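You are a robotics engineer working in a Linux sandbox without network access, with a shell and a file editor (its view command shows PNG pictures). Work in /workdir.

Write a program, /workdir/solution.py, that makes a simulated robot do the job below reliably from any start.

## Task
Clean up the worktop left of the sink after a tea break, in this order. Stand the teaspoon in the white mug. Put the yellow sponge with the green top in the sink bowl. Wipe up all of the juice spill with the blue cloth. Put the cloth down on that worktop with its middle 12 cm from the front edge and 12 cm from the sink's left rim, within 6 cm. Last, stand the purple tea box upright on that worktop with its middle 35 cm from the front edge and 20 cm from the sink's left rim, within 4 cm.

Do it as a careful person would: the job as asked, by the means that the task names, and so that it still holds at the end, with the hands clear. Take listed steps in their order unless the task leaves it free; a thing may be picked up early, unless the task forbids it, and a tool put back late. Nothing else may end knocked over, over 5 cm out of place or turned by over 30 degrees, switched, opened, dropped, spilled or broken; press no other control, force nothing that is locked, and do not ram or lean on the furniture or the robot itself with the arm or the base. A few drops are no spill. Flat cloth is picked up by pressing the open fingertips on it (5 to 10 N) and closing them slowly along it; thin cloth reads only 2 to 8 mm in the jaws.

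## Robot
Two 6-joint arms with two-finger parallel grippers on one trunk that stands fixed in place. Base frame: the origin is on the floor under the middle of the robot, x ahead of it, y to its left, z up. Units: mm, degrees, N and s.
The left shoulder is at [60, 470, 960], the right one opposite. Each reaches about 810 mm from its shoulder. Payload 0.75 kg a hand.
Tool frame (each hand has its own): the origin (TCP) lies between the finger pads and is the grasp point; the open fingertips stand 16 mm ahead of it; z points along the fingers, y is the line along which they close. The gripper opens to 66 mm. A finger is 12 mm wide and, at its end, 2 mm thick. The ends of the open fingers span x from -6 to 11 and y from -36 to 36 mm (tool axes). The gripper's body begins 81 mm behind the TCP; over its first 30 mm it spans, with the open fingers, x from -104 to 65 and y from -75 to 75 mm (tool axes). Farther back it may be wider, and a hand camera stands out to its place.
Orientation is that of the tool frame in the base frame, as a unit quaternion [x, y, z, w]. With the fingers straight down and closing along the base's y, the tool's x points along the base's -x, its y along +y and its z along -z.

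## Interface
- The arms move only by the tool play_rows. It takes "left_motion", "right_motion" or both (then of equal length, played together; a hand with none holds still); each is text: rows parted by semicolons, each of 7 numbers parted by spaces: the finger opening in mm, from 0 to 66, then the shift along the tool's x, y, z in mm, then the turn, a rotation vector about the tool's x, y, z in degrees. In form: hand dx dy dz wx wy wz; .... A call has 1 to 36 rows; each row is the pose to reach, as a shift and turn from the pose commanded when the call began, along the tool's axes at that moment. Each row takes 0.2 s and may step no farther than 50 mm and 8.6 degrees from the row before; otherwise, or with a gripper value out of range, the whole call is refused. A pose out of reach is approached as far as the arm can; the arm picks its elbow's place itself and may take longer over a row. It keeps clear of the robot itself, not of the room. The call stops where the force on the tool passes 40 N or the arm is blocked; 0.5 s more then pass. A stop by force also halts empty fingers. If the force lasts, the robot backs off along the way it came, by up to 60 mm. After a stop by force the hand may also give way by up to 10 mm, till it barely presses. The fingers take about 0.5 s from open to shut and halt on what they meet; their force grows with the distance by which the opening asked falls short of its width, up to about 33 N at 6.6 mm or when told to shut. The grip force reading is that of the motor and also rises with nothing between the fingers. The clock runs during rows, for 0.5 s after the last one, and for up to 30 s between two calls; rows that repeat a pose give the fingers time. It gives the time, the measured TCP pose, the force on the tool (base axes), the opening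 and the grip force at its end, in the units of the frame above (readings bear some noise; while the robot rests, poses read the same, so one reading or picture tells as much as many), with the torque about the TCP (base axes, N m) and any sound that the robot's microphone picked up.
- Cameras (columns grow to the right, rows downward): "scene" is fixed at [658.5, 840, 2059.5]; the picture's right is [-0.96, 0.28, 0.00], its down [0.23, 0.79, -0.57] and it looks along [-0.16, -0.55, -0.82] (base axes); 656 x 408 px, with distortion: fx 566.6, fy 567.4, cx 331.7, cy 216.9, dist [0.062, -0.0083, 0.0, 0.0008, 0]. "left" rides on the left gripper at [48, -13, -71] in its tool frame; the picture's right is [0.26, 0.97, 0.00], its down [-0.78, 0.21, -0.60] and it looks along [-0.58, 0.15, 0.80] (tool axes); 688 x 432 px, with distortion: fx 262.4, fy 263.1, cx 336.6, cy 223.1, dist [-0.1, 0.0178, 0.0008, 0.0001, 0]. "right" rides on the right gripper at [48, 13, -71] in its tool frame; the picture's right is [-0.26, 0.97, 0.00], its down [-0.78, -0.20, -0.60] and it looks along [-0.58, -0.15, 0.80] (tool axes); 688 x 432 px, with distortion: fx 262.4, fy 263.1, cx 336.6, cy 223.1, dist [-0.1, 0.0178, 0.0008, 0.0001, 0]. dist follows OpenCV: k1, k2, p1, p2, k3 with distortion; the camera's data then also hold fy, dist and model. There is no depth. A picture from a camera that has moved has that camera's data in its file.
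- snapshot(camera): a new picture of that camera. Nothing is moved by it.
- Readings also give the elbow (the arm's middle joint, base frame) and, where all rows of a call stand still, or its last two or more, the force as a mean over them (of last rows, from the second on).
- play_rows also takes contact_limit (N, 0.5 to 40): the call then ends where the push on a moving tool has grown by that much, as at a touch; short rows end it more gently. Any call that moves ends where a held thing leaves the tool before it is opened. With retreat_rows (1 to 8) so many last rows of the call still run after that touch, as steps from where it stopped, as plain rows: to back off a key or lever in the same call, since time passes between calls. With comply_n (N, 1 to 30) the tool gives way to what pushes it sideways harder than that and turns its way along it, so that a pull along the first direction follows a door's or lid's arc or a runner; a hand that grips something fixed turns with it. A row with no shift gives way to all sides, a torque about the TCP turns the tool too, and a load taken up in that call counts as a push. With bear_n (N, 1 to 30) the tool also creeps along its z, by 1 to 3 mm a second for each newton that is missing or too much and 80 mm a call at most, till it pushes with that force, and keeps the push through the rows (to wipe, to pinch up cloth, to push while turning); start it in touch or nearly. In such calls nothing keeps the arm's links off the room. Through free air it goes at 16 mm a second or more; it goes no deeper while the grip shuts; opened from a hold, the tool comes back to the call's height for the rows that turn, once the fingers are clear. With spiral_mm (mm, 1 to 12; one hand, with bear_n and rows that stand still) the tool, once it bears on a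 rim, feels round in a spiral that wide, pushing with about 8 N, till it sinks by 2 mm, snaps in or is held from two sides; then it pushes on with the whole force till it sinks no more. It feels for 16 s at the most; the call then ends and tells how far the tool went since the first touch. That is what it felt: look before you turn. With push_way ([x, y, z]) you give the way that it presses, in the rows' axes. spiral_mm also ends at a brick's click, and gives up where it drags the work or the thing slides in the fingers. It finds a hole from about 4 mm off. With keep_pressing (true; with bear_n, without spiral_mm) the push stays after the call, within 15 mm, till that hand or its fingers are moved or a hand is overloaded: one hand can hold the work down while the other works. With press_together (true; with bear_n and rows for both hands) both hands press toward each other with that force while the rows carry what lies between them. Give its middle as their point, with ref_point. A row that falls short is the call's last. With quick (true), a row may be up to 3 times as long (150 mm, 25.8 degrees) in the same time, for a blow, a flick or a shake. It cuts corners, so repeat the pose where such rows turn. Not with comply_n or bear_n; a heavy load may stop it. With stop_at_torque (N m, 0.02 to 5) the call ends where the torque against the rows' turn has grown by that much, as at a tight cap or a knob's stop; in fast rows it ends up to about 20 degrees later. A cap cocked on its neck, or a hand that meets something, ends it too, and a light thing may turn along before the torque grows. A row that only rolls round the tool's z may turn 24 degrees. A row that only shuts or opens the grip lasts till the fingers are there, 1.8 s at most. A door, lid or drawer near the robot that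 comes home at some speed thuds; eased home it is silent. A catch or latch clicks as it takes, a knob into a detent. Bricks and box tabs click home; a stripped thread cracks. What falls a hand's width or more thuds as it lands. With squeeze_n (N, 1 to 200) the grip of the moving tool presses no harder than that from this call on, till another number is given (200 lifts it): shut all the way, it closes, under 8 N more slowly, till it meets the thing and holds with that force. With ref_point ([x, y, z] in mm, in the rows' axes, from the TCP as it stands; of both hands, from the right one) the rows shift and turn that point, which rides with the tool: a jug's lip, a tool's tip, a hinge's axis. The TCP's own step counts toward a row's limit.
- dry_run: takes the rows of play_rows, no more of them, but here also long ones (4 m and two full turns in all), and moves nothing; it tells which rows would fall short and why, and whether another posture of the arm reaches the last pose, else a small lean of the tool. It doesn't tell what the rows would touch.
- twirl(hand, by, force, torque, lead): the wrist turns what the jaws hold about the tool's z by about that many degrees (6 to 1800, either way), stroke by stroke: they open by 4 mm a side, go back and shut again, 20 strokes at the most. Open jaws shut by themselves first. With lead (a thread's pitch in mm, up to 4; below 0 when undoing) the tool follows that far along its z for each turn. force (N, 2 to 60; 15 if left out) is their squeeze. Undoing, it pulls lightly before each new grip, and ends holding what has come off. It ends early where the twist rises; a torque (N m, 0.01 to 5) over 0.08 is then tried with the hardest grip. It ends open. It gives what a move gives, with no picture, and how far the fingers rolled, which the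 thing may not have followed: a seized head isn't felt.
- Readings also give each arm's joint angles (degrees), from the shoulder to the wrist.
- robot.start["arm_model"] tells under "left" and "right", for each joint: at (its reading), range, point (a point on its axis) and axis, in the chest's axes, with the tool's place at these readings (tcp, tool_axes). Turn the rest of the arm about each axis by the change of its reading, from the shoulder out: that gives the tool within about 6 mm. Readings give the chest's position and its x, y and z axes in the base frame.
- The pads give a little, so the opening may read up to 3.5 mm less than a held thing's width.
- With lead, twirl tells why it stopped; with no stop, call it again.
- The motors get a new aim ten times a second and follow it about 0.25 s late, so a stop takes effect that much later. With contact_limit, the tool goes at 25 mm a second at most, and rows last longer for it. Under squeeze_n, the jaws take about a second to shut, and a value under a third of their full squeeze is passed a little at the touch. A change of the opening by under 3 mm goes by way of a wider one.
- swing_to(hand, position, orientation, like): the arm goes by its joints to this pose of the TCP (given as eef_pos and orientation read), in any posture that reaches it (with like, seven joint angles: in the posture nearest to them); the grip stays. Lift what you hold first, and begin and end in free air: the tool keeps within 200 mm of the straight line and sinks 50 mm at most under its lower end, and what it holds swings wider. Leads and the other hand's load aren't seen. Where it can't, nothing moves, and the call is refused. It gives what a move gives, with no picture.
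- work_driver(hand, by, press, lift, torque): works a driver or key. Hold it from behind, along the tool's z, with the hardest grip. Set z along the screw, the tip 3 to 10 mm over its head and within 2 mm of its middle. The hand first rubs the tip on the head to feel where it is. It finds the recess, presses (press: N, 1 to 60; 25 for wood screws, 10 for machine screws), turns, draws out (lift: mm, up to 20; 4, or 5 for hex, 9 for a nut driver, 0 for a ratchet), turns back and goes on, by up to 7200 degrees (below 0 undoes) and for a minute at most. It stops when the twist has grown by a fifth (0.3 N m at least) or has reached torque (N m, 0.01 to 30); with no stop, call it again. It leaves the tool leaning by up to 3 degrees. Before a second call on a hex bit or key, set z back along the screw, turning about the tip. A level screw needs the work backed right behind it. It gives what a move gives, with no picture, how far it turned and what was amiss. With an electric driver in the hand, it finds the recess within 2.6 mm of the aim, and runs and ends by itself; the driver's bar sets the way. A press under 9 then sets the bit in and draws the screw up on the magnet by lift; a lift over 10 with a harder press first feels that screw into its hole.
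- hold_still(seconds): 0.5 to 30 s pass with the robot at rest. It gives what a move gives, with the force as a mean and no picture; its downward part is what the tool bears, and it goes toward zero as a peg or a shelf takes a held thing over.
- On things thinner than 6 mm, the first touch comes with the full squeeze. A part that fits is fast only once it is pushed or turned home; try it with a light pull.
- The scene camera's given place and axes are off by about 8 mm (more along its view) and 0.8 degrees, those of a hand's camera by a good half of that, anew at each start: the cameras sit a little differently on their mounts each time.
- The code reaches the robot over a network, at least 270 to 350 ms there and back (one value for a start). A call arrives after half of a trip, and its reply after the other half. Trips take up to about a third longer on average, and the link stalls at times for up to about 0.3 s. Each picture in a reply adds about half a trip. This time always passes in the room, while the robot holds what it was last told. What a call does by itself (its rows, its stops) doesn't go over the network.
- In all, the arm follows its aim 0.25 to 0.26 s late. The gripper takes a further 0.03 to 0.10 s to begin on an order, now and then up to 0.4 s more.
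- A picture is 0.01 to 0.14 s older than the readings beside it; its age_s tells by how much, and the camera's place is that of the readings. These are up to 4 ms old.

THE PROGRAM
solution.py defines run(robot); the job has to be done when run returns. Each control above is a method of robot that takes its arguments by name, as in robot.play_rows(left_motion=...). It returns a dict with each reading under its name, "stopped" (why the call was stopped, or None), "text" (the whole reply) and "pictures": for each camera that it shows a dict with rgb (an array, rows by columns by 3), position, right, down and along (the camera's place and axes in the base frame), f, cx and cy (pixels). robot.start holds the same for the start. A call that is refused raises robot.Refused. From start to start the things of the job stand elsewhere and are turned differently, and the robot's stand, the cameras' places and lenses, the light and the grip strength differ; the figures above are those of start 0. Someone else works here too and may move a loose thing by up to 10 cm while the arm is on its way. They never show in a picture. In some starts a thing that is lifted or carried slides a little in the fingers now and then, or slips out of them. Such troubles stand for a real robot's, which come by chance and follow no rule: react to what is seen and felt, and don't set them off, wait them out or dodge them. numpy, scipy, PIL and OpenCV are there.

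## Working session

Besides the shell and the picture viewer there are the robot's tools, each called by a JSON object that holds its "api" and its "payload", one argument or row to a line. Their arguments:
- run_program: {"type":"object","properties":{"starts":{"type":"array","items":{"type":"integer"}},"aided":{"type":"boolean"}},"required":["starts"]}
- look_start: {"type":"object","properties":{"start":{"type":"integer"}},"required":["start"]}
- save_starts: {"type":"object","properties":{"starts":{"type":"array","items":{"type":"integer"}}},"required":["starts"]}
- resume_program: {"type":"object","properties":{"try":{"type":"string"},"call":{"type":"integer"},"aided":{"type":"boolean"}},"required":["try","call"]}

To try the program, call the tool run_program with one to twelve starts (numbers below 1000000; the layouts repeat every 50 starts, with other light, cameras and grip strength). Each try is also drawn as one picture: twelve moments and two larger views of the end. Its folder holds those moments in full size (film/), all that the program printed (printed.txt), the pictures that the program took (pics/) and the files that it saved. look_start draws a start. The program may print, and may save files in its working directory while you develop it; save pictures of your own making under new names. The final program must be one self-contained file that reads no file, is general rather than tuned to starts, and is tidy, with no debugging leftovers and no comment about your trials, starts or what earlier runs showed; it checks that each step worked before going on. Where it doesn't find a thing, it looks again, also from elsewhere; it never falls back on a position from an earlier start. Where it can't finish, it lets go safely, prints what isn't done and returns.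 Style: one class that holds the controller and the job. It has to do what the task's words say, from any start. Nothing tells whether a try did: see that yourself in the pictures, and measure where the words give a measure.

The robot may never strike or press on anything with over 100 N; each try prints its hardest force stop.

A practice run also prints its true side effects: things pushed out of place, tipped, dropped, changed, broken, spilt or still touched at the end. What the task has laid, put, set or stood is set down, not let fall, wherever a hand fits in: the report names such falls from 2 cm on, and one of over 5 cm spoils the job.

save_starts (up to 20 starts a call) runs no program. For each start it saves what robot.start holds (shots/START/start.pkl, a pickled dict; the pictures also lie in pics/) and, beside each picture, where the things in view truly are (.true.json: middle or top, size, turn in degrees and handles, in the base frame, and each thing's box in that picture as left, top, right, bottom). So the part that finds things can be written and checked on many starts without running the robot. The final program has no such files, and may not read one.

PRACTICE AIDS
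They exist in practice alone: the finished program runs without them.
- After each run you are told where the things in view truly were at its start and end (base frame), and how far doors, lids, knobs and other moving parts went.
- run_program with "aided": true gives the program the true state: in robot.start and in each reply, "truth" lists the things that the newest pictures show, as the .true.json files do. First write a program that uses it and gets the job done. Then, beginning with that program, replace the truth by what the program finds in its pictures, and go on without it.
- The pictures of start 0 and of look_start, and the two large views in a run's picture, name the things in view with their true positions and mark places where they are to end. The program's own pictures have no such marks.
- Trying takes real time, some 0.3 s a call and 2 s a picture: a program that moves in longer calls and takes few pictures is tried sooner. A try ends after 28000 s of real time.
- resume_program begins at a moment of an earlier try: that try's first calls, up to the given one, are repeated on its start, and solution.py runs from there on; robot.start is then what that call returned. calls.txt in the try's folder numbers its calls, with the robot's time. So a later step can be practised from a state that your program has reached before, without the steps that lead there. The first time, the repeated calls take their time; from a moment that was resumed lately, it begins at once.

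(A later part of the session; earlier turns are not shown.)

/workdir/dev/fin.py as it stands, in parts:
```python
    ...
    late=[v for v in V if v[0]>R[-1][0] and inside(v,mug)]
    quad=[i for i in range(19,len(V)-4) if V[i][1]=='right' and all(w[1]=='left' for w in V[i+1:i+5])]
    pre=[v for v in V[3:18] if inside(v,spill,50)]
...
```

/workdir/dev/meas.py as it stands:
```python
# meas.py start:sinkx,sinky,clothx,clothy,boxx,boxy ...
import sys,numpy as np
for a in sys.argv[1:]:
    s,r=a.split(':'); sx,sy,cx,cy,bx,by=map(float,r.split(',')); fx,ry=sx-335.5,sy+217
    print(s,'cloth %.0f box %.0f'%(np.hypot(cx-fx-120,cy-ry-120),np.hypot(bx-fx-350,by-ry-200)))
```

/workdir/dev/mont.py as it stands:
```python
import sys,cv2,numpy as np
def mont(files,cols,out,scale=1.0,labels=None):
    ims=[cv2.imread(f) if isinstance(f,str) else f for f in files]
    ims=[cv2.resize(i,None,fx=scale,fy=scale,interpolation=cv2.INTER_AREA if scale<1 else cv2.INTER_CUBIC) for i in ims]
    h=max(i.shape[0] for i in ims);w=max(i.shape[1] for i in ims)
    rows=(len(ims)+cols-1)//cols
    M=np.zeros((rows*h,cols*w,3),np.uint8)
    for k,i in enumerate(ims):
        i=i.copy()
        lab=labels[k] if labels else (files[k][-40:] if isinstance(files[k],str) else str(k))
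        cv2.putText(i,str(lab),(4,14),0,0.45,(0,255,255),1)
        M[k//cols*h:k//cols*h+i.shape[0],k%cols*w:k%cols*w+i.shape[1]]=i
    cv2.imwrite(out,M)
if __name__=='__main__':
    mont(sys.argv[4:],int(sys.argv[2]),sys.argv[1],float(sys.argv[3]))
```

{"api": "run_program", "payload": {
  "starts": [32,33,34,35,36,37,38,39,40,41,42,43]
}}

```text
start 32: the program ran to its end; ended at 369 s after 209 calls; force stops 0; side effects: none; picture: runs/030_start32/film.png
truly, at the start (base frame, mm): teaspoon middle [463.0, 168.0, 857.0], turned 120.0 degrees; sponge middle [327.0, 72.0, 866.0]; sink bowl top [626.0, -267.0, 712.0], turned -90.0 degrees; blue cloth middle [344.0, -153.0, 856.0], its own corners [[295.0, -40.0, 851.0], [297.0, -58.0, 860.0], [311.0, -43.0, 857.0], [309.0, -48.0, 855.0]], 27% lying open; tea box middle [347.0, 222.0, 889.0], turned -71.0 degrees; mug middle [542.0, 410.0, 897.0], turned 17.0 degrees
truly, at the end (base frame, mm): mug white top [525.0, 405.0, 857.0], turned 17.0 degrees; sponge middle [555.0, -214.0, 725.0]; sink bowl top [626.0, -267.0, 712.0], turned -90.0 degrees; blue cloth middle [430.0, 49.0, 859.0], its own corners [[356.0, -52.0, 851.0], [362.0, -29.0, 859.0], [347.0, -28.0, 855.0], [354.0, -32.0, 854.0]], 26% lying open; tea box middle [639.0, 143.0, 889.0], turned -29.0 degrees; mug middle [542.0, 410.0, 897.0], turned 17.0 degrees
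truly, parts that move: tap spout turns from 0 (shut) to 100 (open) degrees: 0 at the start, 0 to 0 on the way, 0 at the end; tap lever turns from 0 (shut) to 24 (open) degrees: -0 at the start, -0 to -0 on the way, -0 at the end; left sink cupboard door turns from 0 (shut) to 105 (open) degrees: 0 at the start, 0 to 0 on the way, 0 at the end
The job is done.

start 33: the program ran to its end; ended at 438 s after 233 calls; force stops 0; side effects: none; picture: runs/030_start33/film.png
truly, at the start (base frame, mm): teaspoon middle [492.0, 138.0, 857.0], turned 25.0 degrees; sponge middle [415.0, 23.0, 866.0]; sink bowl top [625.0, -317.0, 712.0], turned -90.0 degrees; blue cloth middle [344.0, -203.0, 856.0], its own corners [[295.0, -90.0, 851.0], [297.0, -108.0, 860.0], [311.0, -93.0, 857.0], [309.0, -98.0, 855.0]], 27% lying open; left worktop top [638.0, 530.0, 850.0], turned -90.0 degrees; tea box middle [330.0, 170.0, 889.0], turned -90.0 degrees; mug middle [440.0, 322.0, 897.0], turned 160.0 degrees
truly, at the end (base frame, mm): teaspoon middle [468.0, 300.0, 920.0], turned 128.0 degrees; sponge middle [550.0, -258.0, 726.0]; sink bowl top [625.0, -317.0, 712.0], turned -90.0 degrees; blue cloth middle [408.0, 10.0, 867.0], its own corners [[323.0, -55.0, 853.0], [324.0, -40.0, 891.0], [310.0, -36.0, 889.0], [320.0, -41.0, 885.0]], 20% lying open; left worktop top [638.0, 530.0, 850.0], turned -90.0 degrees; tea box middle [632.0, 100.0, 889.0], turned 147.0 degrees; mug middle [440.0, 322.0, 897.0], turned 160.0 degrees
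truly, parts that move: tap lever turns from 0 (shut) to 24 (open) degrees: -0 at the start, -0 to -0 on the way, -0 at the end; left sink cupboard door turns from 0 (shut) to 105 (open) degrees: 0 at the start, 0 to 0 on the way, 0 at the end; tap spout turns from 0 (shut) to 100 (open) degrees: 0 at the start, 0 to 0 on the way, 0 at the end
The job is done.

start 34: the program ran to its end; ended at 405 s after 215 calls; force stops 1, the hardest at 40 N; side effects: none; picture: runs/030_start34/film.png
truly, at the start (base frame, mm): teaspoon middle [421.0, 217.0, 857.0], turned 84.0 degrees; mug white top [535.0, 256.0, 857.0], turned -23.0 degrees; sponge middle [347.0, 22.0, 866.0]; sink bowl top [625.0, -317.0, 712.0], turned -90.0 degrees; blue cloth middle [344.0, -203.0, 856.0], its own corners [[295.0, -90.0, 851.0], [297.0, -108.0, 860.0], [311.0, -93.0, 857.0], [309.0, -98.0, 855.0]], 27% lying open; tea box middle [329.0, 172.0, 889.0], turned -79.0 degrees; mug middle [552.0, 249.0, 897.0], turned -23.0 degrees
truly, at the end (base frame, mm): teaspoon middle [553.0, 248.0, 920.0], turned 155.0 degrees; mug white top [535.0, 256.0, 857.0], turned -23.0 degrees; sponge middle [568.0, -261.0, 725.0]; sink bowl top [625.0, -317.0, 712.0], turned -90.0 degrees; blue cloth middle [413.0, 11.0, 865.0], its own corners [[322.0, -53.0, 851.0], [336.0, -51.0, 883.0], [323.0, -51.0, 879.0], [335.0, -55.0, 876.0]], 20% lying open; tea box middle [632.0, 94.0, 889.0], turned -3.0 degrees; mug middle [552.0, 249.0, 897.0], turned -23.0 degrees
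truly, parts that move: left sink cupboard door turns from 0 (shut) to 105 (open) degrees: 0 at the start, 0 to 0 on the way, 0 at the end; tap spout turns from 0 (shut) to 100 (open) degrees: 0 at the start, 0 to 0 on the way, 0 at the end; tap lever turns from 0 (shut) to 24 (open) degrees: -0 at the start, -0 to -0 on the way, -0 at the end
The job is done.

start 35: the program ran to its end; ended at 399 s after 218 calls; force stops 0; side effects: none; picture: runs/030_start35/film.png
truly, at the start (base frame, mm): teaspoon middle [496.0, 225.0, 857.0], turned 174.0 degrees; mug white top [608.0, 362.0, 857.0], turned -161.0 degrees; sponge middle [328.0, 82.0, 866.0]; sink bowl top [626.0, -267.0, 712.0], turned -90.0 degrees; blue cloth middle [344.0, -153.0, 856.0], its own corners [[295.0, -40.0, 851.0], [297.0, -58.0, 860.0], [311.0, -43.0, 857.0], [309.0, -48.0, 855.0]], 27% lying open; left worktop top [638.0, 580.0, 850.0], turned -90.0 degrees; tea box middle [356.0, 236.0, 889.0], turned 94.0 degrees; mug middle [591.0, 356.0, 897.0], turned -161.0 degrees
truly, at the end (base frame, mm): teaspoon middle [625.0, 352.0, 919.0], turned 153.0 degrees; mug white top [608.0, 362.0, 857.0], turned -161.0 degrees; sponge middle [557.0, -282.0, 724.0]; sink bowl top [626.0, -267.0, 712.0], turned -90.0 degrees; blue cloth middle [413.0, 57.0, 860.0], its own corners [[303.0, 1.0, 851.0], [318.0, 13.0, 858.0], [304.0, 27.0, 854.0], [311.0, 20.0, 854.0]], 25% lying open; left worktop top [638.0, 580.0, 850.0], turned -90.0 degrees; tea box middle [634.0, 150.0, 889.0], turned 149.0 degrees; mug middle [591.0, 356.0, 897.0], turned -161.0 degrees
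truly, parts that move: tap spout turns from 0 (shut) to 100 (open) degrees: 0 at the start, 0 to 0 on the way, 0 at the end; tap lever turns from 0 (shut) to 24 (open) degrees: -0 at the start, -0 to -0 on the way, -0 at the end
The job is done.

start 36: the program ran to its end; ended at 668 s after 369 calls; force stops 0; side effects: none; picture: runs/030_start36/film.png
truly, at the start (base frame, mm): teaspoon middle [516.0, 150.0, 857.0], turned -168.0 degrees; mug white top [467.0, 352.0, 857.0], turned -161.0 degrees; sponge middle [319.0, -33.0, 866.0]; sink bowl top [625.0, -317.0, 712.0], turned -90.0 degrees; blue cloth middle [344.0, -203.0, 856.0], its own corners [[295.0, -90.0, 851.0], [297.0, -108.0, 860.0], [311.0, -93.0, 857.0], [309.0, -98.0, 855.0]], 27% lying open; left worktop top [638.0, 530.0, 850.0], turned -90.0 degrees; tea box middle [325.0, 139.0, 889.0], turned -71.0 degrees; mug middle [450.0, 346.0, 897.0], turned -161.0 degrees
truly, at the end (base frame, mm): mug white top [467.0, 352.0, 857.0], turned -161.0 degrees; sponge middle [562.0, -267.0, 725.0]; sink bowl top [625.0, -317.0, 712.0], turned -90.0 degrees; blue cloth middle [420.0, 16.0, 867.0], its own corners [[489.0, 109.0, 864.0], [496.0, 78.0, 873.0], [510.0, 68.0, 863.0], [504.0, 72.0, 864.0]], 20% lying open; left worktop top [638.0, 530.0, 850.0], turned -90.0 degrees; tea box middle [634.0, 98.0, 889.0], turned -34.0 degrees; mug middle [450.0, 346.0, 897.0], turned -161.0 degrees
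truly, parts that move: tap lever turns from 0 (shut) to 24 (open) degrees: -0 at the start, -0 to -0 on the way, -0 at the end; left sink cupboard door turns from 0 (shut) to 105 (open) degrees: 0 at the start, 0 to 0 on the way, 0 at the end; tap spout turns from 0 (shut) to 100 (open) degrees: 0 at the start, 0 to 0 on the way, 0 at the end
stand the teaspoon in the mug: the spoon has to be gripped anew to go into the mug
put the cloth down: the cloth does not lie at its place
The job is done.

start 37: the program ran to its end; ended at 387 s after 212 calls; force stops 0; side effects: none; picture: runs/030_start37/film.png
truly, at the start (base frame, mm): teaspoon middle [482.0, 124.0, 857.0], turned 166.0 degrees; mug white top [559.0, 320.0, 857.0], turned -116.0 degrees; sponge middle [438.0, 2.0, 866.0]; sink bowl top [625.0, -317.0, 712.0], turned -90.0 degrees; blue cloth middle [344.0, -203.0, 856.0], its own corners [[295.0, -90.0, 851.0], [297.0, -108.0, 860.0], [311.0, -93.0, 857.0], [309.0, -98.0, 855.0]], 27% lying open; tea box middle [360.0, 156.0, 889.0], turned 92.0 degrees; mug middle [551.0, 304.0, 897.0], turned -116.0 degrees
truly, at the end (base frame, mm): teaspoon middle [575.0, 307.0, 920.0], turned 149.0 degrees; sponge middle [558.0, -263.0, 725.0]; sink bowl top [625.0, -317.0, 712.0], turned -90.0 degrees; blue cloth middle [386.0, 0.0, 871.0], its own corners [[332.0, -84.0, 857.0], [325.0, -63.0, 890.0], [309.0, -62.0, 886.0], [320.0, -65.0, 883.0]], 17% lying open; tea box middle [632.0, 102.0, 889.0], turned 146.0 degrees; mug middle [551.0, 304.0, 897.0], turned -116.0 degrees
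truly, parts that move: tap lever turns from 0 (shut) to 24 (open) degrees: -0 at the start, -0 to -0 on the way, -0 at the end; tap spout turns from 0 (shut) to 100 (open) degrees: 0 at the start, 0 to 0 on the way, 0 at the end
The job is done.

start 38: the program ran to its end; ended at 623 s after 349 calls; force stops 0; side effects: none; picture: runs/030_start38/film.png
truly, at the start (base frame, mm): teaspoon middle [445.0, 38.0, 857.0], turned 94.0 degrees; mug white top [535.0, 394.0, 857.0], turned 52.0 degrees; sponge middle [345.0, 27.0, 866.0]; sink bowl top [625.0, -317.0, 712.0], turned -90.0 degrees; blue cloth middle [344.0, -203.0, 856.0], its own corners [[295.0, -90.0, 851.0], [297.0, -108.0, 860.0], [311.0, -93.0, 857.0], [309.0, -98.0, 855.0]], 27% lying open; tea box middle [321.0, 173.0, 889.0], turned -88.0 degrees; mug middle [546.0, 408.0, 897.0], turned 52.0 degrees
truly, at the end (base frame, mm): mug white top [535.0, 394.0, 857.0], turned 52.0 degrees; sponge middle [555.0, -263.0, 725.0]; sink bowl top [625.0, -317.0, 712.0], turned -90.0 degrees; blue cloth middle [413.0, 5.0, 865.0], its own corners [[337.0, -69.0, 853.0], [334.0, -51.0, 892.0], [320.0, -48.0, 889.0], [330.0, -52.0, 885.0]], 22% lying open; tea box middle [638.0, 95.0, 889.0], turned -33.0 degrees; mug middle [546.0, 408.0, 897.0], turned 52.0 degrees
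truly, parts that move: tap lever turns from 0 (shut) to 24 (open) degrees: -0 at the start, -0 to -0 on the way, -0 at the end; left sink cupboard door turns from 0 (shut) to 105 (open) degrees: 0 at the start, 0 to 0 on the way, 0 at the end; tap spout turns from 0 (shut) to 100 (open) degrees: 0 at the start, 0 to 0 on the way, 0 at the end
stand the teaspoon in the mug: the spoon has left the fingers
stand the teaspoon in the mug: the spoon has to be gripped anew to go into the mug
The job is done.

start 39: the program ran to its end; ended at 396 s after 214 calls; force stops 0; side effects: none; picture: runs/030_start39/film.png
truly, at the start (base frame, mm): teaspoon middle [547.0, 143.0, 857.0], turned -18.0 degrees; mug white top [588.0, 379.0, 857.0], turned -15.0 degrees; sponge middle [445.0, 3.0, 866.0]; sink bowl top [626.0, -317.0, 712.0], turned -90.0 degrees; blue cloth middle [344.0, -203.0, 856.0], its own corners [[295.0, -90.0, 851.0], [297.0, -108.0, 860.0], [311.0, -93.0, 857.0], [309.0, -98.0, 855.0]], 27% lying open; tea box middle [339.0, 161.0, 889.0], turned 60.0 degrees; mug middle [605.0, 374.0, 897.0], turned -15.0 degrees
truly, at the end (base frame, mm): mug white top [588.0, 379.0, 857.0], turned -15.0 degrees; sponge middle [554.0, -263.0, 725.0]; sink bowl top [626.0, -317.0, 712.0], turned -90.0 degrees; blue cloth middle [394.0, 27.0, 863.0], its own corners [[431.0, 136.0, 862.0], [449.0, 114.0, 871.0], [469.0, 112.0, 869.0], [459.0, 112.0, 867.0]], 23% lying open; tea box middle [632.0, 99.0, 889.0], turned 147.0 degrees; mug middle [605.0, 374.0, 897.0], turned -15.0 degrees
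truly, parts that move: tap spout turns from 0 (shut) to 100 (open) degrees: 0 at the start, 0 to 0 on the way, 0 at the end; tap lever turns from 0 (shut) to 24 (open) degrees: -0 at the start, -0 to -0 on the way, -0 at the end
The job is done.

start 40: the program ran to its end; ended at 436 s after 226 calls; force stops 0; side effects: none; picture: runs/030_start40/film.png
truly, at the start (base frame, mm): teaspoon middle [535.0, 238.0, 857.0], turned -167.0 degrees; mug white top [456.0, 413.0, 857.0], turned 73.0 degrees; sponge middle [357.0, 42.0, 866.0]; sink bowl top [625.0, -267.0, 712.0], turned -90.0 degrees; blue cloth middle [344.0, -153.0, 856.0], its own corners [[295.0, -40.0, 851.0], [297.0, -58.0, 860.0], [311.0, -43.0, 857.0], [309.0, -48.0, 855.0]], 27% lying open; tea box middle [332.0, 235.0, 889.0], turned -95.0 degrees; mug middle [461.0, 430.0, 897.0], turned 73.0 degrees
truly, at the end (base frame, mm): teaspoon middle [476.0, 403.0, 921.0], turned 152.0 degrees; mug white top [456.0, 413.0, 857.0], turned 73.0 degrees; sponge middle [552.0, -209.0, 742.0]; sink bowl top [625.0, -267.0, 712.0], turned -90.0 degrees; blue cloth middle [412.0, 61.0, 861.0], its own corners [[298.0, 17.0, 851.0], [316.0, 21.0, 857.0], [302.0, 35.0, 854.0], [308.0, 34.0, 854.0]], 24% lying open; tea box middle [635.0, 152.0, 889.0], turned 150.0 degrees; mug middle [461.0, 430.0, 897.0], turned 73.0 degrees
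truly, parts that move: tap lever turns from 0 (shut) to 24 (open) degrees: -0 at the start, -0 to -0 on the way, -0 at the end; left sink cupboard door turns from 0 (shut) to 105 (open) degrees: 0 at the start, 0 to 0 on the way, 0 at the end; tap spout turns from 0 (shut) to 100 (open) degrees: 0 at the start, 0 to 0 on the way, 0 at the end
The job is done.

start 41: the program ran to its end; ended at 384 s after 213 calls; force stops 0; side effects: none; picture: runs/030_start41/film.png
truly, at the start (base frame, mm): teaspoon middle [451.0, 137.0, 857.0], turned -123.0 degrees; mug white top [513.0, 382.0, 857.0], turned -51.0 degrees; sponge middle [333.0, 26.0, 866.0]; sink bowl top [625.0, -317.0, 712.0], turned -90.0 degrees; blue cloth middle [344.0, -203.0, 856.0], its own corners [[295.0, -90.0, 851.0], [297.0, -108.0, 860.0], [311.0, -93.0, 857.0], [309.0, -98.0, 855.0]], 27% lying open; tea box middle [314.0, 188.0, 889.0], turned 83.0 degrees; mug middle [524.0, 368.0, 897.0], turned -51.0 degrees
truly, at the end (base frame, mm): teaspoon middle [532.0, 381.0, 919.0], turned 169.0 degrees; mug white top [513.0, 382.0, 857.0], turned -51.0 degrees; sponge middle [560.0, -259.0, 725.0]; sink bowl top [625.0, -317.0, 712.0], turned -90.0 degrees; blue cloth middle [408.0, 14.0, 865.0], its own corners [[312.0, -42.0, 852.0], [319.0, -31.0, 887.0], [307.0, -28.0, 882.0], [318.0, -36.0, 879.0]], 21% lying open; tea box middle [636.0, 100.0, 889.0], turned -32.0 degrees; mug middle [524.0, 368.0, 897.0], turned -51.0 degrees
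truly, parts that move: tap lever turns from 0 (shut) to 24 (open) degrees: -0 at the start, -0 to -0 on the way, -0 at the end; tap spout turns from 0 (shut) to 100 (open) degrees: 0 at the start, 0 to 0 on the way, 0 at the end
The job is done.

start 42: the program ran to its end; ended at 408 s after 218 calls; force stops 0; side effects: none; picture: runs/030_start42/film.png
truly, at the start (base frame, mm): teaspoon middle [453.0, 118.0, 857.0], turned -3.0 degrees; mug white top [610.0, 303.0, 857.0], turned -175.0 degrees; sponge middle [384.0, 14.0, 866.0]; sink bowl top [626.0, -267.0, 712.0], turned -90.0 degrees; blue cloth middle [344.0, -153.0, 856.0], its own corners [[295.0, -40.0, 851.0], [297.0, -58.0, 860.0], [311.0, -43.0, 857.0], [309.0, -48.0, 855.0]], 27% lying open; left worktop top [638.0, 580.0, 850.0], turned -90.0 degrees; tea box middle [373.0, 203.0, 889.0], turned -171.0 degrees; mug middle [592.0, 301.0, 897.0], turned -175.0 degrees
truly, at the end (base frame, mm): teaspoon middle [626.0, 292.0, 920.0], turned 147.0 degrees; mug white top [610.0, 303.0, 857.0], turned -175.0 degrees; sponge middle [559.0, -219.0, 725.0]; sink bowl top [626.0, -267.0, 712.0], turned -90.0 degrees; blue cloth middle [411.0, 56.0, 862.0], its own corners [[303.0, 4.0, 851.0], [315.0, 20.0, 868.0], [305.0, 29.0, 855.0], [311.0, 22.0, 856.0]], 23% lying open; left worktop top [638.0, 580.0, 850.0], turned -90.0 degrees; tea box middle [634.0, 148.0, 889.0], turned -179.0 degrees
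truly, parts that move: tap spout turns from 0 (shut) to 100 (open) degrees: 0 at the start, 0 to 0 on the way, 0 at the end; tap lever turns from 0 (shut) to 24 (open) degrees: -0 at the start, -0 to -0 on the way, -0 at the end
The job is done.

start 43: the program ran to its end; ended at 960 s after 513 calls; force stops 0; side effects: none; picture: runs/030_start43/film.png
truly, at the start (base frame, mm): teaspoon middle [536.0, 196.0, 857.0], turned -19.0 degrees; mug white top [434.0, 354.0, 857.0], turned -169.0 degrees; sponge middle [477.0, -57.0, 866.0]; sink bowl top [625.0, -317.0, 712.0], turned -90.0 degrees; blue cloth middle [344.0, -203.0, 856.0], its own corners [[295.0, -90.0, 851.0], [297.0, -108.0, 860.0], [311.0, -93.0, 857.0], [309.0, -98.0, 855.0]], 27% lying open; left worktop top [638.0, 530.0, 850.0], turned -90.0 degrees; tea box middle [340.0, 141.0, 889.0], turned 154.0 degrees; sink plug middle [610.0, 809.0, 873.0], turned -90.0 degrees; dish brush middle [615.0, 994.0, 870.0], turned -85.0 degrees; mug middle [417.0, 350.0, 897.0], turned -169.0 degrees
truly, at the end (base frame, mm): mug white top [434.0, 354.0, 857.0], turned -169.0 degrees; sponge middle [570.0, -260.0, 725.0]; sink bowl top [625.0, -317.0, 712.0], turned -90.0 degrees; blue cloth middle [403.0, -7.0, 857.0], its own corners [[356.0, -119.0, 851.0], [355.0, -98.0, 860.0], [334.0, -98.0, 857.0], [346.0, -102.0, 855.0]], 27% lying open; left worktop top [638.0, 530.0, 850.0], turned -90.0 degrees; tea box middle [632.0, 100.0, 889.0], turned 148.0 degrees; mug middle [417.0, 350.0, 897.0], turned -169.0 degrees
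truly, parts that move: tap lever turns from 0 (shut) to 24 (open) degrees: -0 at the start, -0 to -0 on the way, -0 at the end; tap spout turns from 0 (shut) to 100 (open) degrees: 0 at the start, 0 to 0 on the way, 0 at the end
wipe up the juice: the mug has left its place
put the cloth down: the fingers have missed the cloth
put the cloth down: the fingers have missed the cloth
put the cloth down: the fingers have missed the cloth
put the cloth down: the fingers have missed the cloth
The job is done.
```

```bash
cd /workdir
python3 dev/meas.py 32:626,-267,430,49,639,143 33:625,-317,408,10,632,100 34:625,-317,413,11,632,94 35:626,-267,413,57,634,150 36:625,-317,420,16,634,98 37:625,-317,386,0,632,102 38:625,-317,413,5,638,95 39:626,-317,394,27,632,99 40:625,-267,412,61,635,152 41:625,-317,408,14,636,100 42:626,-267,411,56,634,148 43:625,-317,403,-7,632,100
sed -i "s/quad=\[i for i in range(19,len(V)-4) if V\[i\]\[1\]=='right' and all(w\[1\]=='left' for w in V\[i+1:i+5\])\]/quad=[i for i in range(19,len(V)-4) if V[i][1]=='right' and V[i-3][1]=='left' and all(w[1]=='left' for w in V[i+1:i+5])]/" dev/fin.py
O=a python3 dev/fin.py 030 32:525,405,-267 33:457,316,-317 34:535,256,-317 35:608,362,-267; O=b python3 dev/fin.py 030 36:467,352,-317 37:559,320,-317 38:535,394,-317 39:588,379,-317;  O=c python3 dev/fin.py 030 40:456,413,-267 41:513,382,-317 42:610,303,-267 43:434,354,-317
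for s in 34 36 38 43; do echo == $s; grep -v "snapshot$\|play_rows$" runs/030_start$s/calls.txt | cut -c1-220; done; ls runs/030_start43/pics/*.png | xargs -n1 basename | sed 's/.png//;s/_left/l/;s/_right/r/' | tr '\n' ' '; echo;  ls runs/030_start36/pics/*.png | xargs -n1 basename | sed 's/.png//;s/_left/l/;s/_right/r/' | tr '\n' ' '
```

```text
32 cloth 29 box 7
33 cloth 10 box 8
34 cloth 10 box 10
35 cloth 13 box 6
36 cloth 11 box 6
37 cloth 31 box 8
38 cloth 15 box 5
39 cloth 18 box 9
40 cloth 9 box 5
41 cloth 6 box 4
42 cloth 14 box 7
43 cloth 28 box 8
== 34
== 36
57 105.4 s hold_still
252 470.4 s hold_still
== 38
57 104.7 s hold_still
119 214.9 s hold_still
== 43
156 297.0 s hold_still
223 424.7 s hold_still
280 535.3 s hold_still
337 646.4 s hold_still
394 755.9 s hold_still
000l 000r 000_scene 004r 006r 009r 011r 014r 016r 019r 023l 025l 028l 030l 033l 035l 038l 040l 043l 046l 051l 074r 094l 096l 098l 101l 105r 109r 132r 135r 137r 141l 187r 210r 212r 215r 217r 219r 221r 223r 227l 229l 231l 233l 235l 237l 240l 242l 244l 246l 272r 274r 277r 279r 281r 283r 285r 289l 291l 293l 295l 297l 299l 301l 303l 306l 308l 333r 336r 338r 340r 342r 344r 346r 349l 351l 354l 356l 358l 360l 362l 364l 366l 368l 394r 396r 398r 400r 402r 404r 406r 410l 412l 414l 416l 418l 420l 422l 424l 426l 429l 454r 456r 458r 460r 462r 464r 466r 469l 471l 474l 476l 478l 480l 482l 484l 486l 488l 522l 524l 527l 529l 533l 566l 
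000l 000r 000_scene 004r 006r 009r 011r 014r 016r 019r 023l 025l 028l 030l 033l 035l 038l 040l 043l 046l 051l 100r 102r 105r 107r 109r 112r 114r 118l 120l 122l 125l 127l 129l 132l 134l 136l 139l 143l 165r 183l 185l 187l 189l 193r 197r 216r 218r 220r 224l 269r 272r 287l 289l 291l 302r 304r 306r 308r 310r 312r 314r 318l 320l 322l 324l 326l 328l 330l 333l 335l 337l 372l 374l 376l 378l 382l 415l 
```

View /workdir/v/a.jpg

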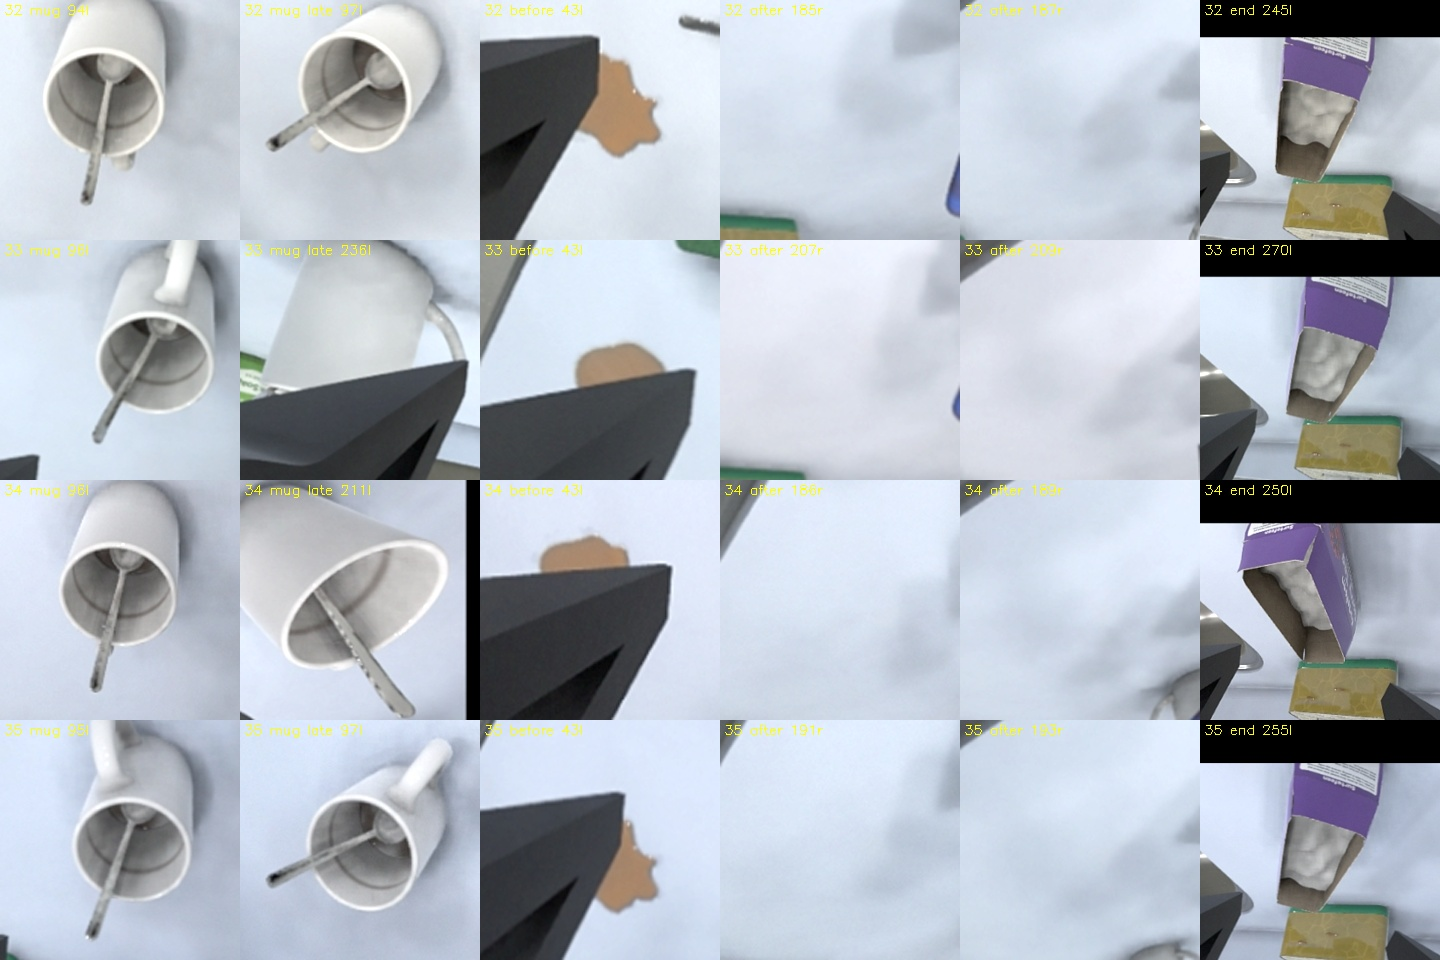

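View /workdir/v/b.jpg

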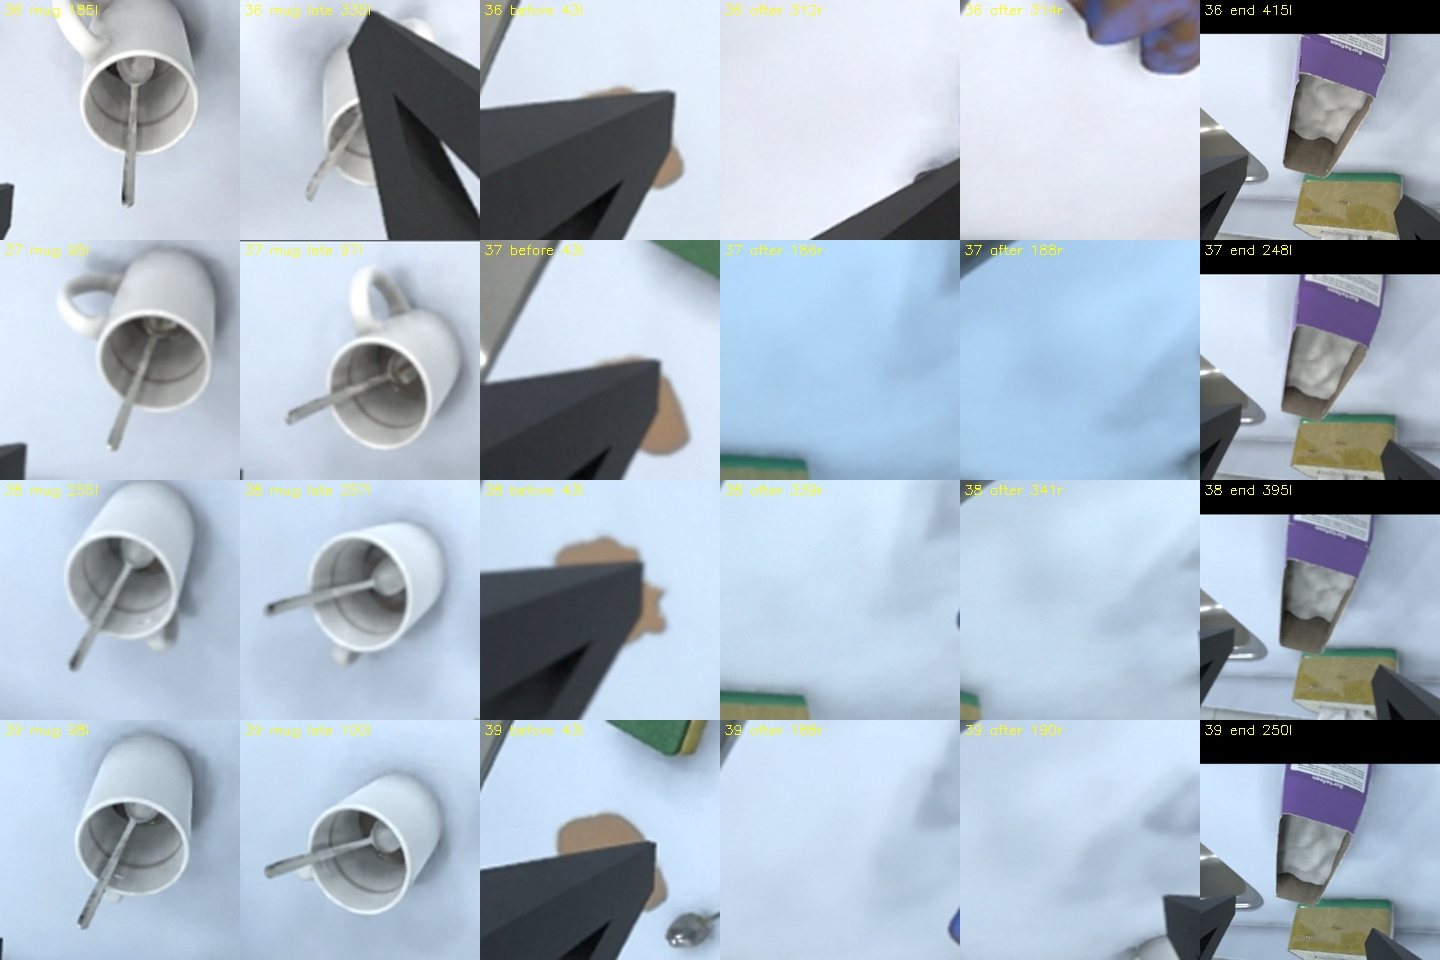

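View /workdir/v/c.jpg

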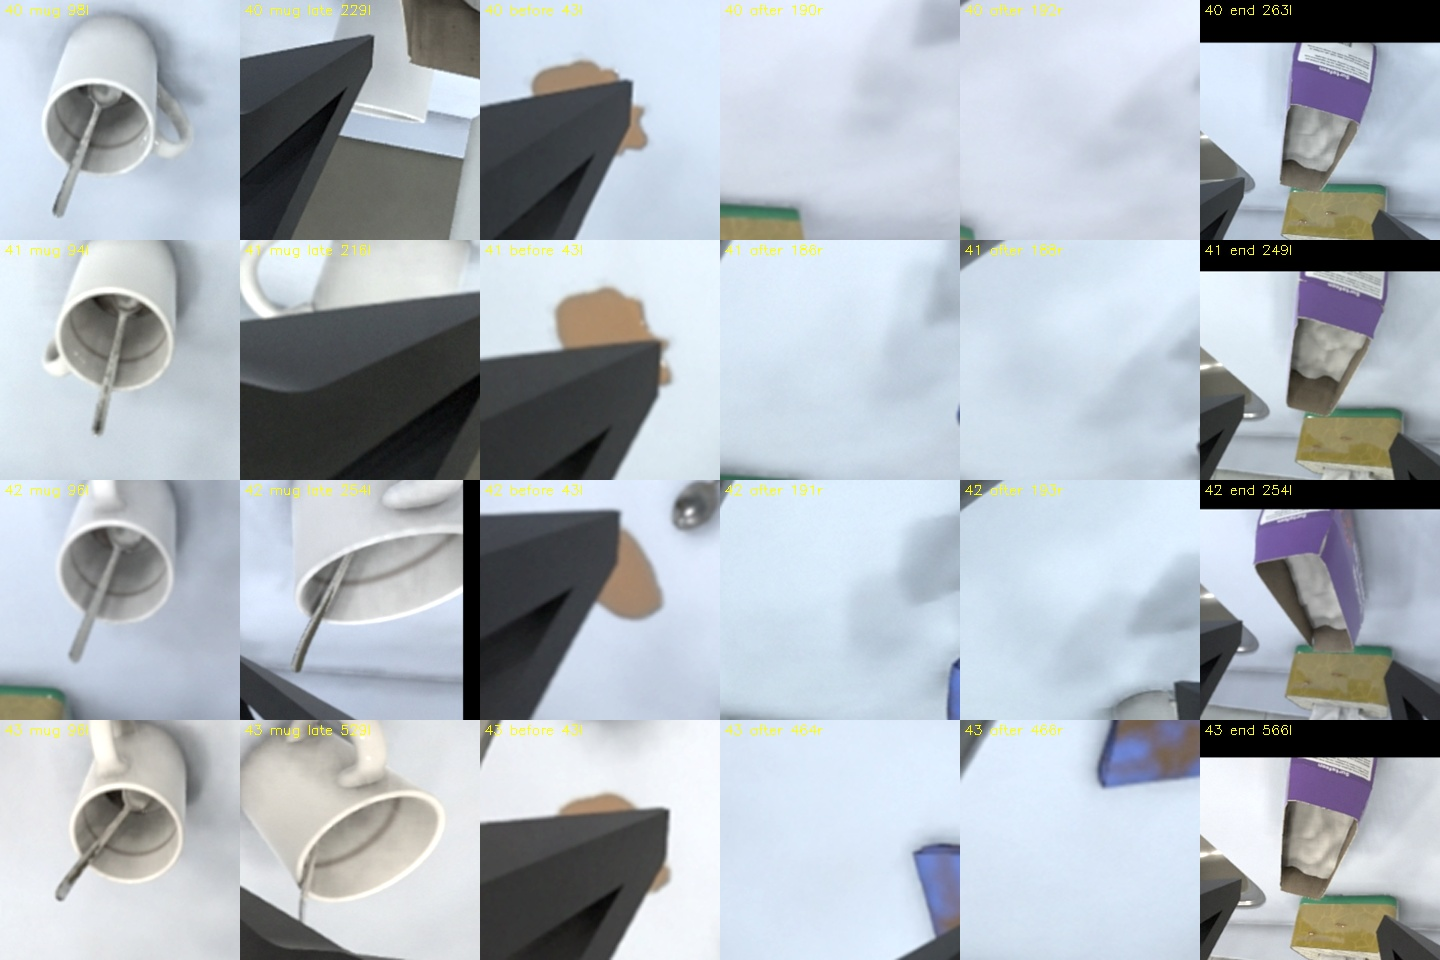

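View /workdir/runs/030_start43/film.png

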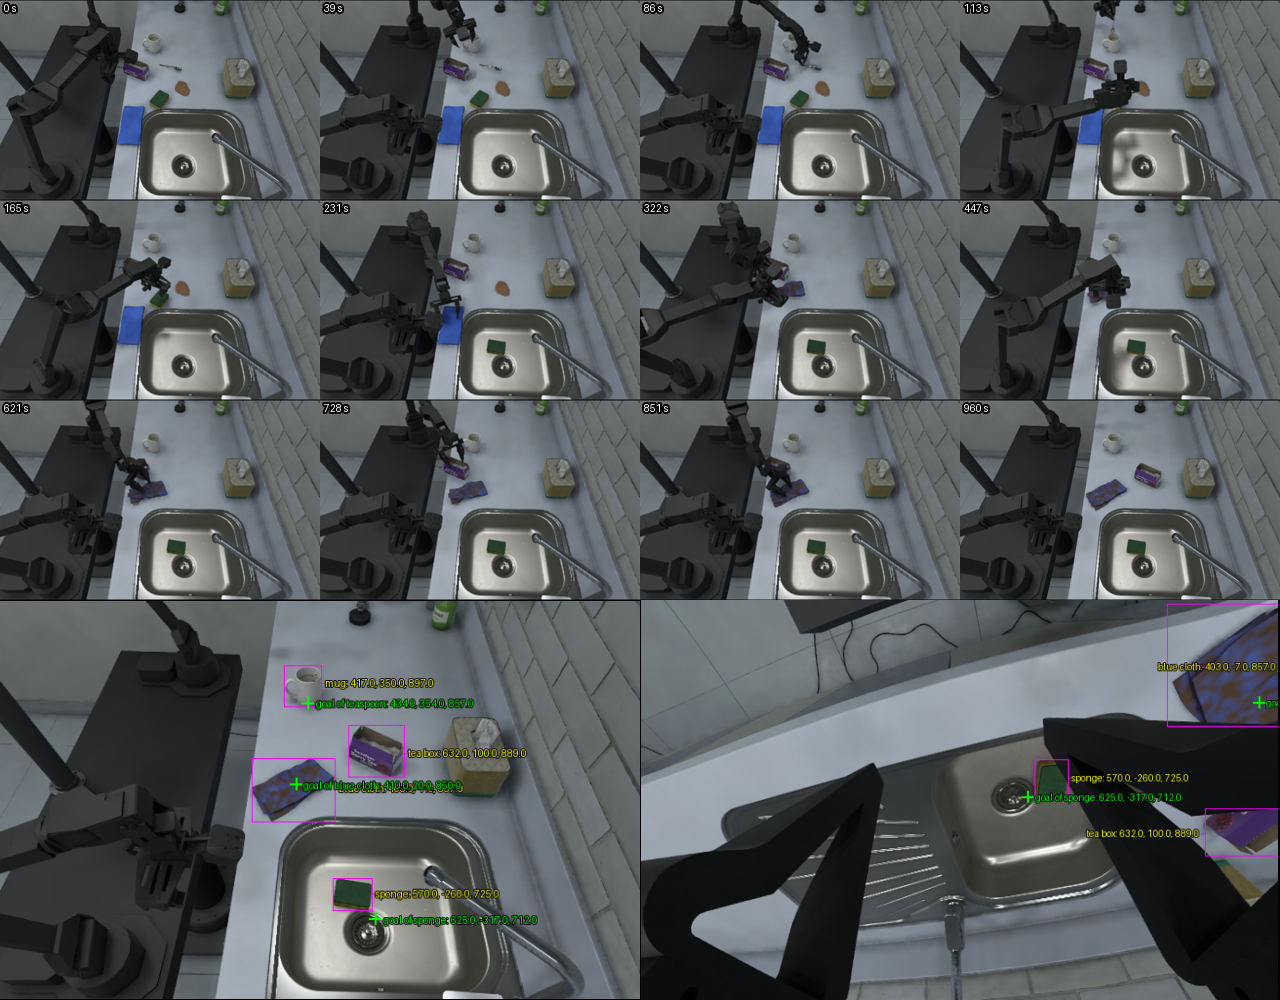

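```bash
cd /workdir && P=runs/030_start43/pics; Q=runs/030_start36/pics; python3 dev/mont.py v/a.jpg 3 0.7 $P/187_right.png $P/246_left.png $P/308_left.png $P/368_left.png $P/429_left.png $P/488_left.png runs/030_start43/film/08_621s.png runs/030_start43/film/10_851s.png $Q/289_left.png; sed -n 200,224p runs/030_start43/calls.txt | tr '\n' ';'; echo; cat dev/mk.sh dev/mkfinal.sh dev/nt.sh; cat dev/ed.py; cat dev/tr.py; cat dev/ld.py; ls dev
```

```text
200 376.1 s play_rows;201 376.4 s snapshot;202 380.2 s play_rows;203 380.6 s snapshot;204 383.6 s play_rows;205 383.9 s snapshot;206 387.7 s play_rows;207 388.1 s snapshot;208 394.6 s play_rows;209 394.9 s snapshot;210 398.2 s play_rows;211 399.9 s play_rows;212 401.1 s play_rows;213 402.3 s play_rows;214 403.6 s play_rows;215 404.8 s play_rows;216 406.1 s play_rows;217 408.1 s play_rows;218 410.1 s play_rows;219 412.1 s play_rows;220 414.0 s play_rows;221 416.0 s play_rows;222 421.9 s play_rows;223 424.7 s hold_still;224 427.4 s play_rows;
#!/bin/sh
cd /workdir; cat core.py dev/tail.py $1 > solution.py; python3 -c "import solution"
#!/bin/sh
cd /workdir; grep -v "^ *note(" core.py > solution.py; python3 -c "import solution"; grep -n "note(" solution.py; wc -l solution.py
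#!/bin/sh
for r in "$@"; do echo "== $r"; grep -v "head pan\|stops so far" /workdir/runs/$r/notes.txt | cut -c1-190; done
s=open('/workdir/core.py').read()
def rep(a,b,n=1):
    global s
    assert s.count(a)>=1,('missing',a)
    assert n==0 or s.count(a)==n,('count',s.count(a),a)
    s=s.replace(a,b)
def between(a,b,new):
    global s
    i=s.index(a); j=s.index(b,i) if b else len(s); s=s[:i]+new+s[j:]
def save(): open('/workdir/core.py','w').write(s)
# trace: RUN a b [names]
from ld import *
c,r=rload(sys.argv[1]); a,b=int(sys.argv[2]),int(sys.argv[3]); last={}; h='left'
f=lambda v:' '.join('%.0f'%x for x in v)
for i,(n,k,x) in enumerate(r.L[:b+1]):
    o=''
    for t in x.get('truth') or []:
        if t['name'] not in('teaspoon','sponge','tea box','mug white','blue cloth'): continue
        p=np.r_[t.get('centre',t.get('top')),t.get('yaw',0),t.get('tilt',0)]
        if t['name'] in last and np.abs(p-last[t['name']]).max()>1.5: o+=' | %s %s'%(t['name'],f(p)); last[t['name']]=p
        last.setdefault(t['name'],p)
    if i<a: continue
    if n=='snapshot': print(i,'snap',k['camera'],o) if o else 0; continue
    if n=='play_rows': h='left' if 'left_motion' in k else 'right'
    c.state=x; p,R=c.pose(h)
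    print(i,h[0],k.get(h+'_motion','').count(';')+1,f(p),'ln %.0f'%np.degrees(np.arccos(-R[2,2])),'F',f(x[h+'_ft_force']),'w',x[h+'_gripper_width'],('q '+f(c.motors(h))) if len(sys.argv)>4 else '','STOP' if x['stopped'] else '',o)
import sys,glob,os,pickle,time,cv2,numpy as np; sys.path.insert(0,'/workdir/dev'); sys.path.insert(0,'/workdir')
np.set_printoptions(precision=1,suppress=True,linewidth=200)
import core
from mont import mont
RUNS=sorted([os.path.basename(f)[:-4] for f in glob.glob('/workdir/cache/*.pkl')],key=lambda s:(int(s.split('start')[1]),s))
class Rb: pass
def load(run,cls=None):
    d,views,start=pickle.load(open(f'/workdir/cache/{run}.pkl','rb'))
    r=Rb(); r.start=start; c=(cls or core.TeaBreakCleaner)(r); 
    for k in('offset','fingers'): c.__dict__[k]=d[k]
    c.views=views[:16]; c.all=views; T=views[15]['truth']; s=T['sink bowl']['top']; T['fx']=s[0]-336; T['ry']=s[1]+217
    return c,T
def g(im,p=.7): return (255*(np.clip(im,0,255)/255.)**p).astype(np.uint8)[...,::-1].copy()
PAL=np.array([[0,0,0],[200,200,200],[90,90,90],[40,70,120],[0,140,255],[0,230,230],[0,170,0],[255,80,0],[200,0,160],[0,0,255]],np.uint8)
from replay import Replay
def rload(run):
    """controller of a full run (end state) and a view getter"""
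    r=Replay(run); c=core.TeaBreakCleaner(r); c.__dict__.update(pickle.load(open(f'/workdir/runs/{run}/ctl.pkl','rb')))
    def at(i):
        j=i
        while r.L[j][0]=='snapshot': j-=1
        c.state=r.L[j][2]; r.i=i-1; return c.look(r.L[i][1]['camera'])
    c.at=at; return c,r
core.note=lambda *a: print(*a)
ba.py
base0.py
base1.py
boxfit.py
cache.py
core_v1.py
core_v2.py
core_v3.py
core_v4.py
core_v5.py
core_v6.py
core_v7.py
core_v8.py
e1.py
e2.py
e3.py
e4.py
e5.py
e6.py
e_box.py
e_edge.py
e_fetch.py
e_sp2.py
e_sponge.py
ed.py
fin.py
fing.py
fr.py
fric.py
ih2.py
inhand.py
kin.py
lab.py
lat.py
lay.py
ld.py
lint.py
meas.py
mk.sh
mkfinal.sh
mock.py
mont.py
nt.sh
ov.py
replay.py
res.py
sg.py
sm.py
sn2.py
snaps.py
sp.py
sp3.py
spill.py
stub10.py
t1.py
t10.py
t11.py
t12.py
t13.py
t14.py
t15.py
t16.py
t2.py
t20.py
t21.py
t22.py
t23.py
t24.py
t25.py
t26.py
t27.py
t28.py
t29.py
t3.py
t4.py
t5.py
t6.py
t7.py
t8.py
t9.py
tail.py
tp.py
tr.py
ver.py
```

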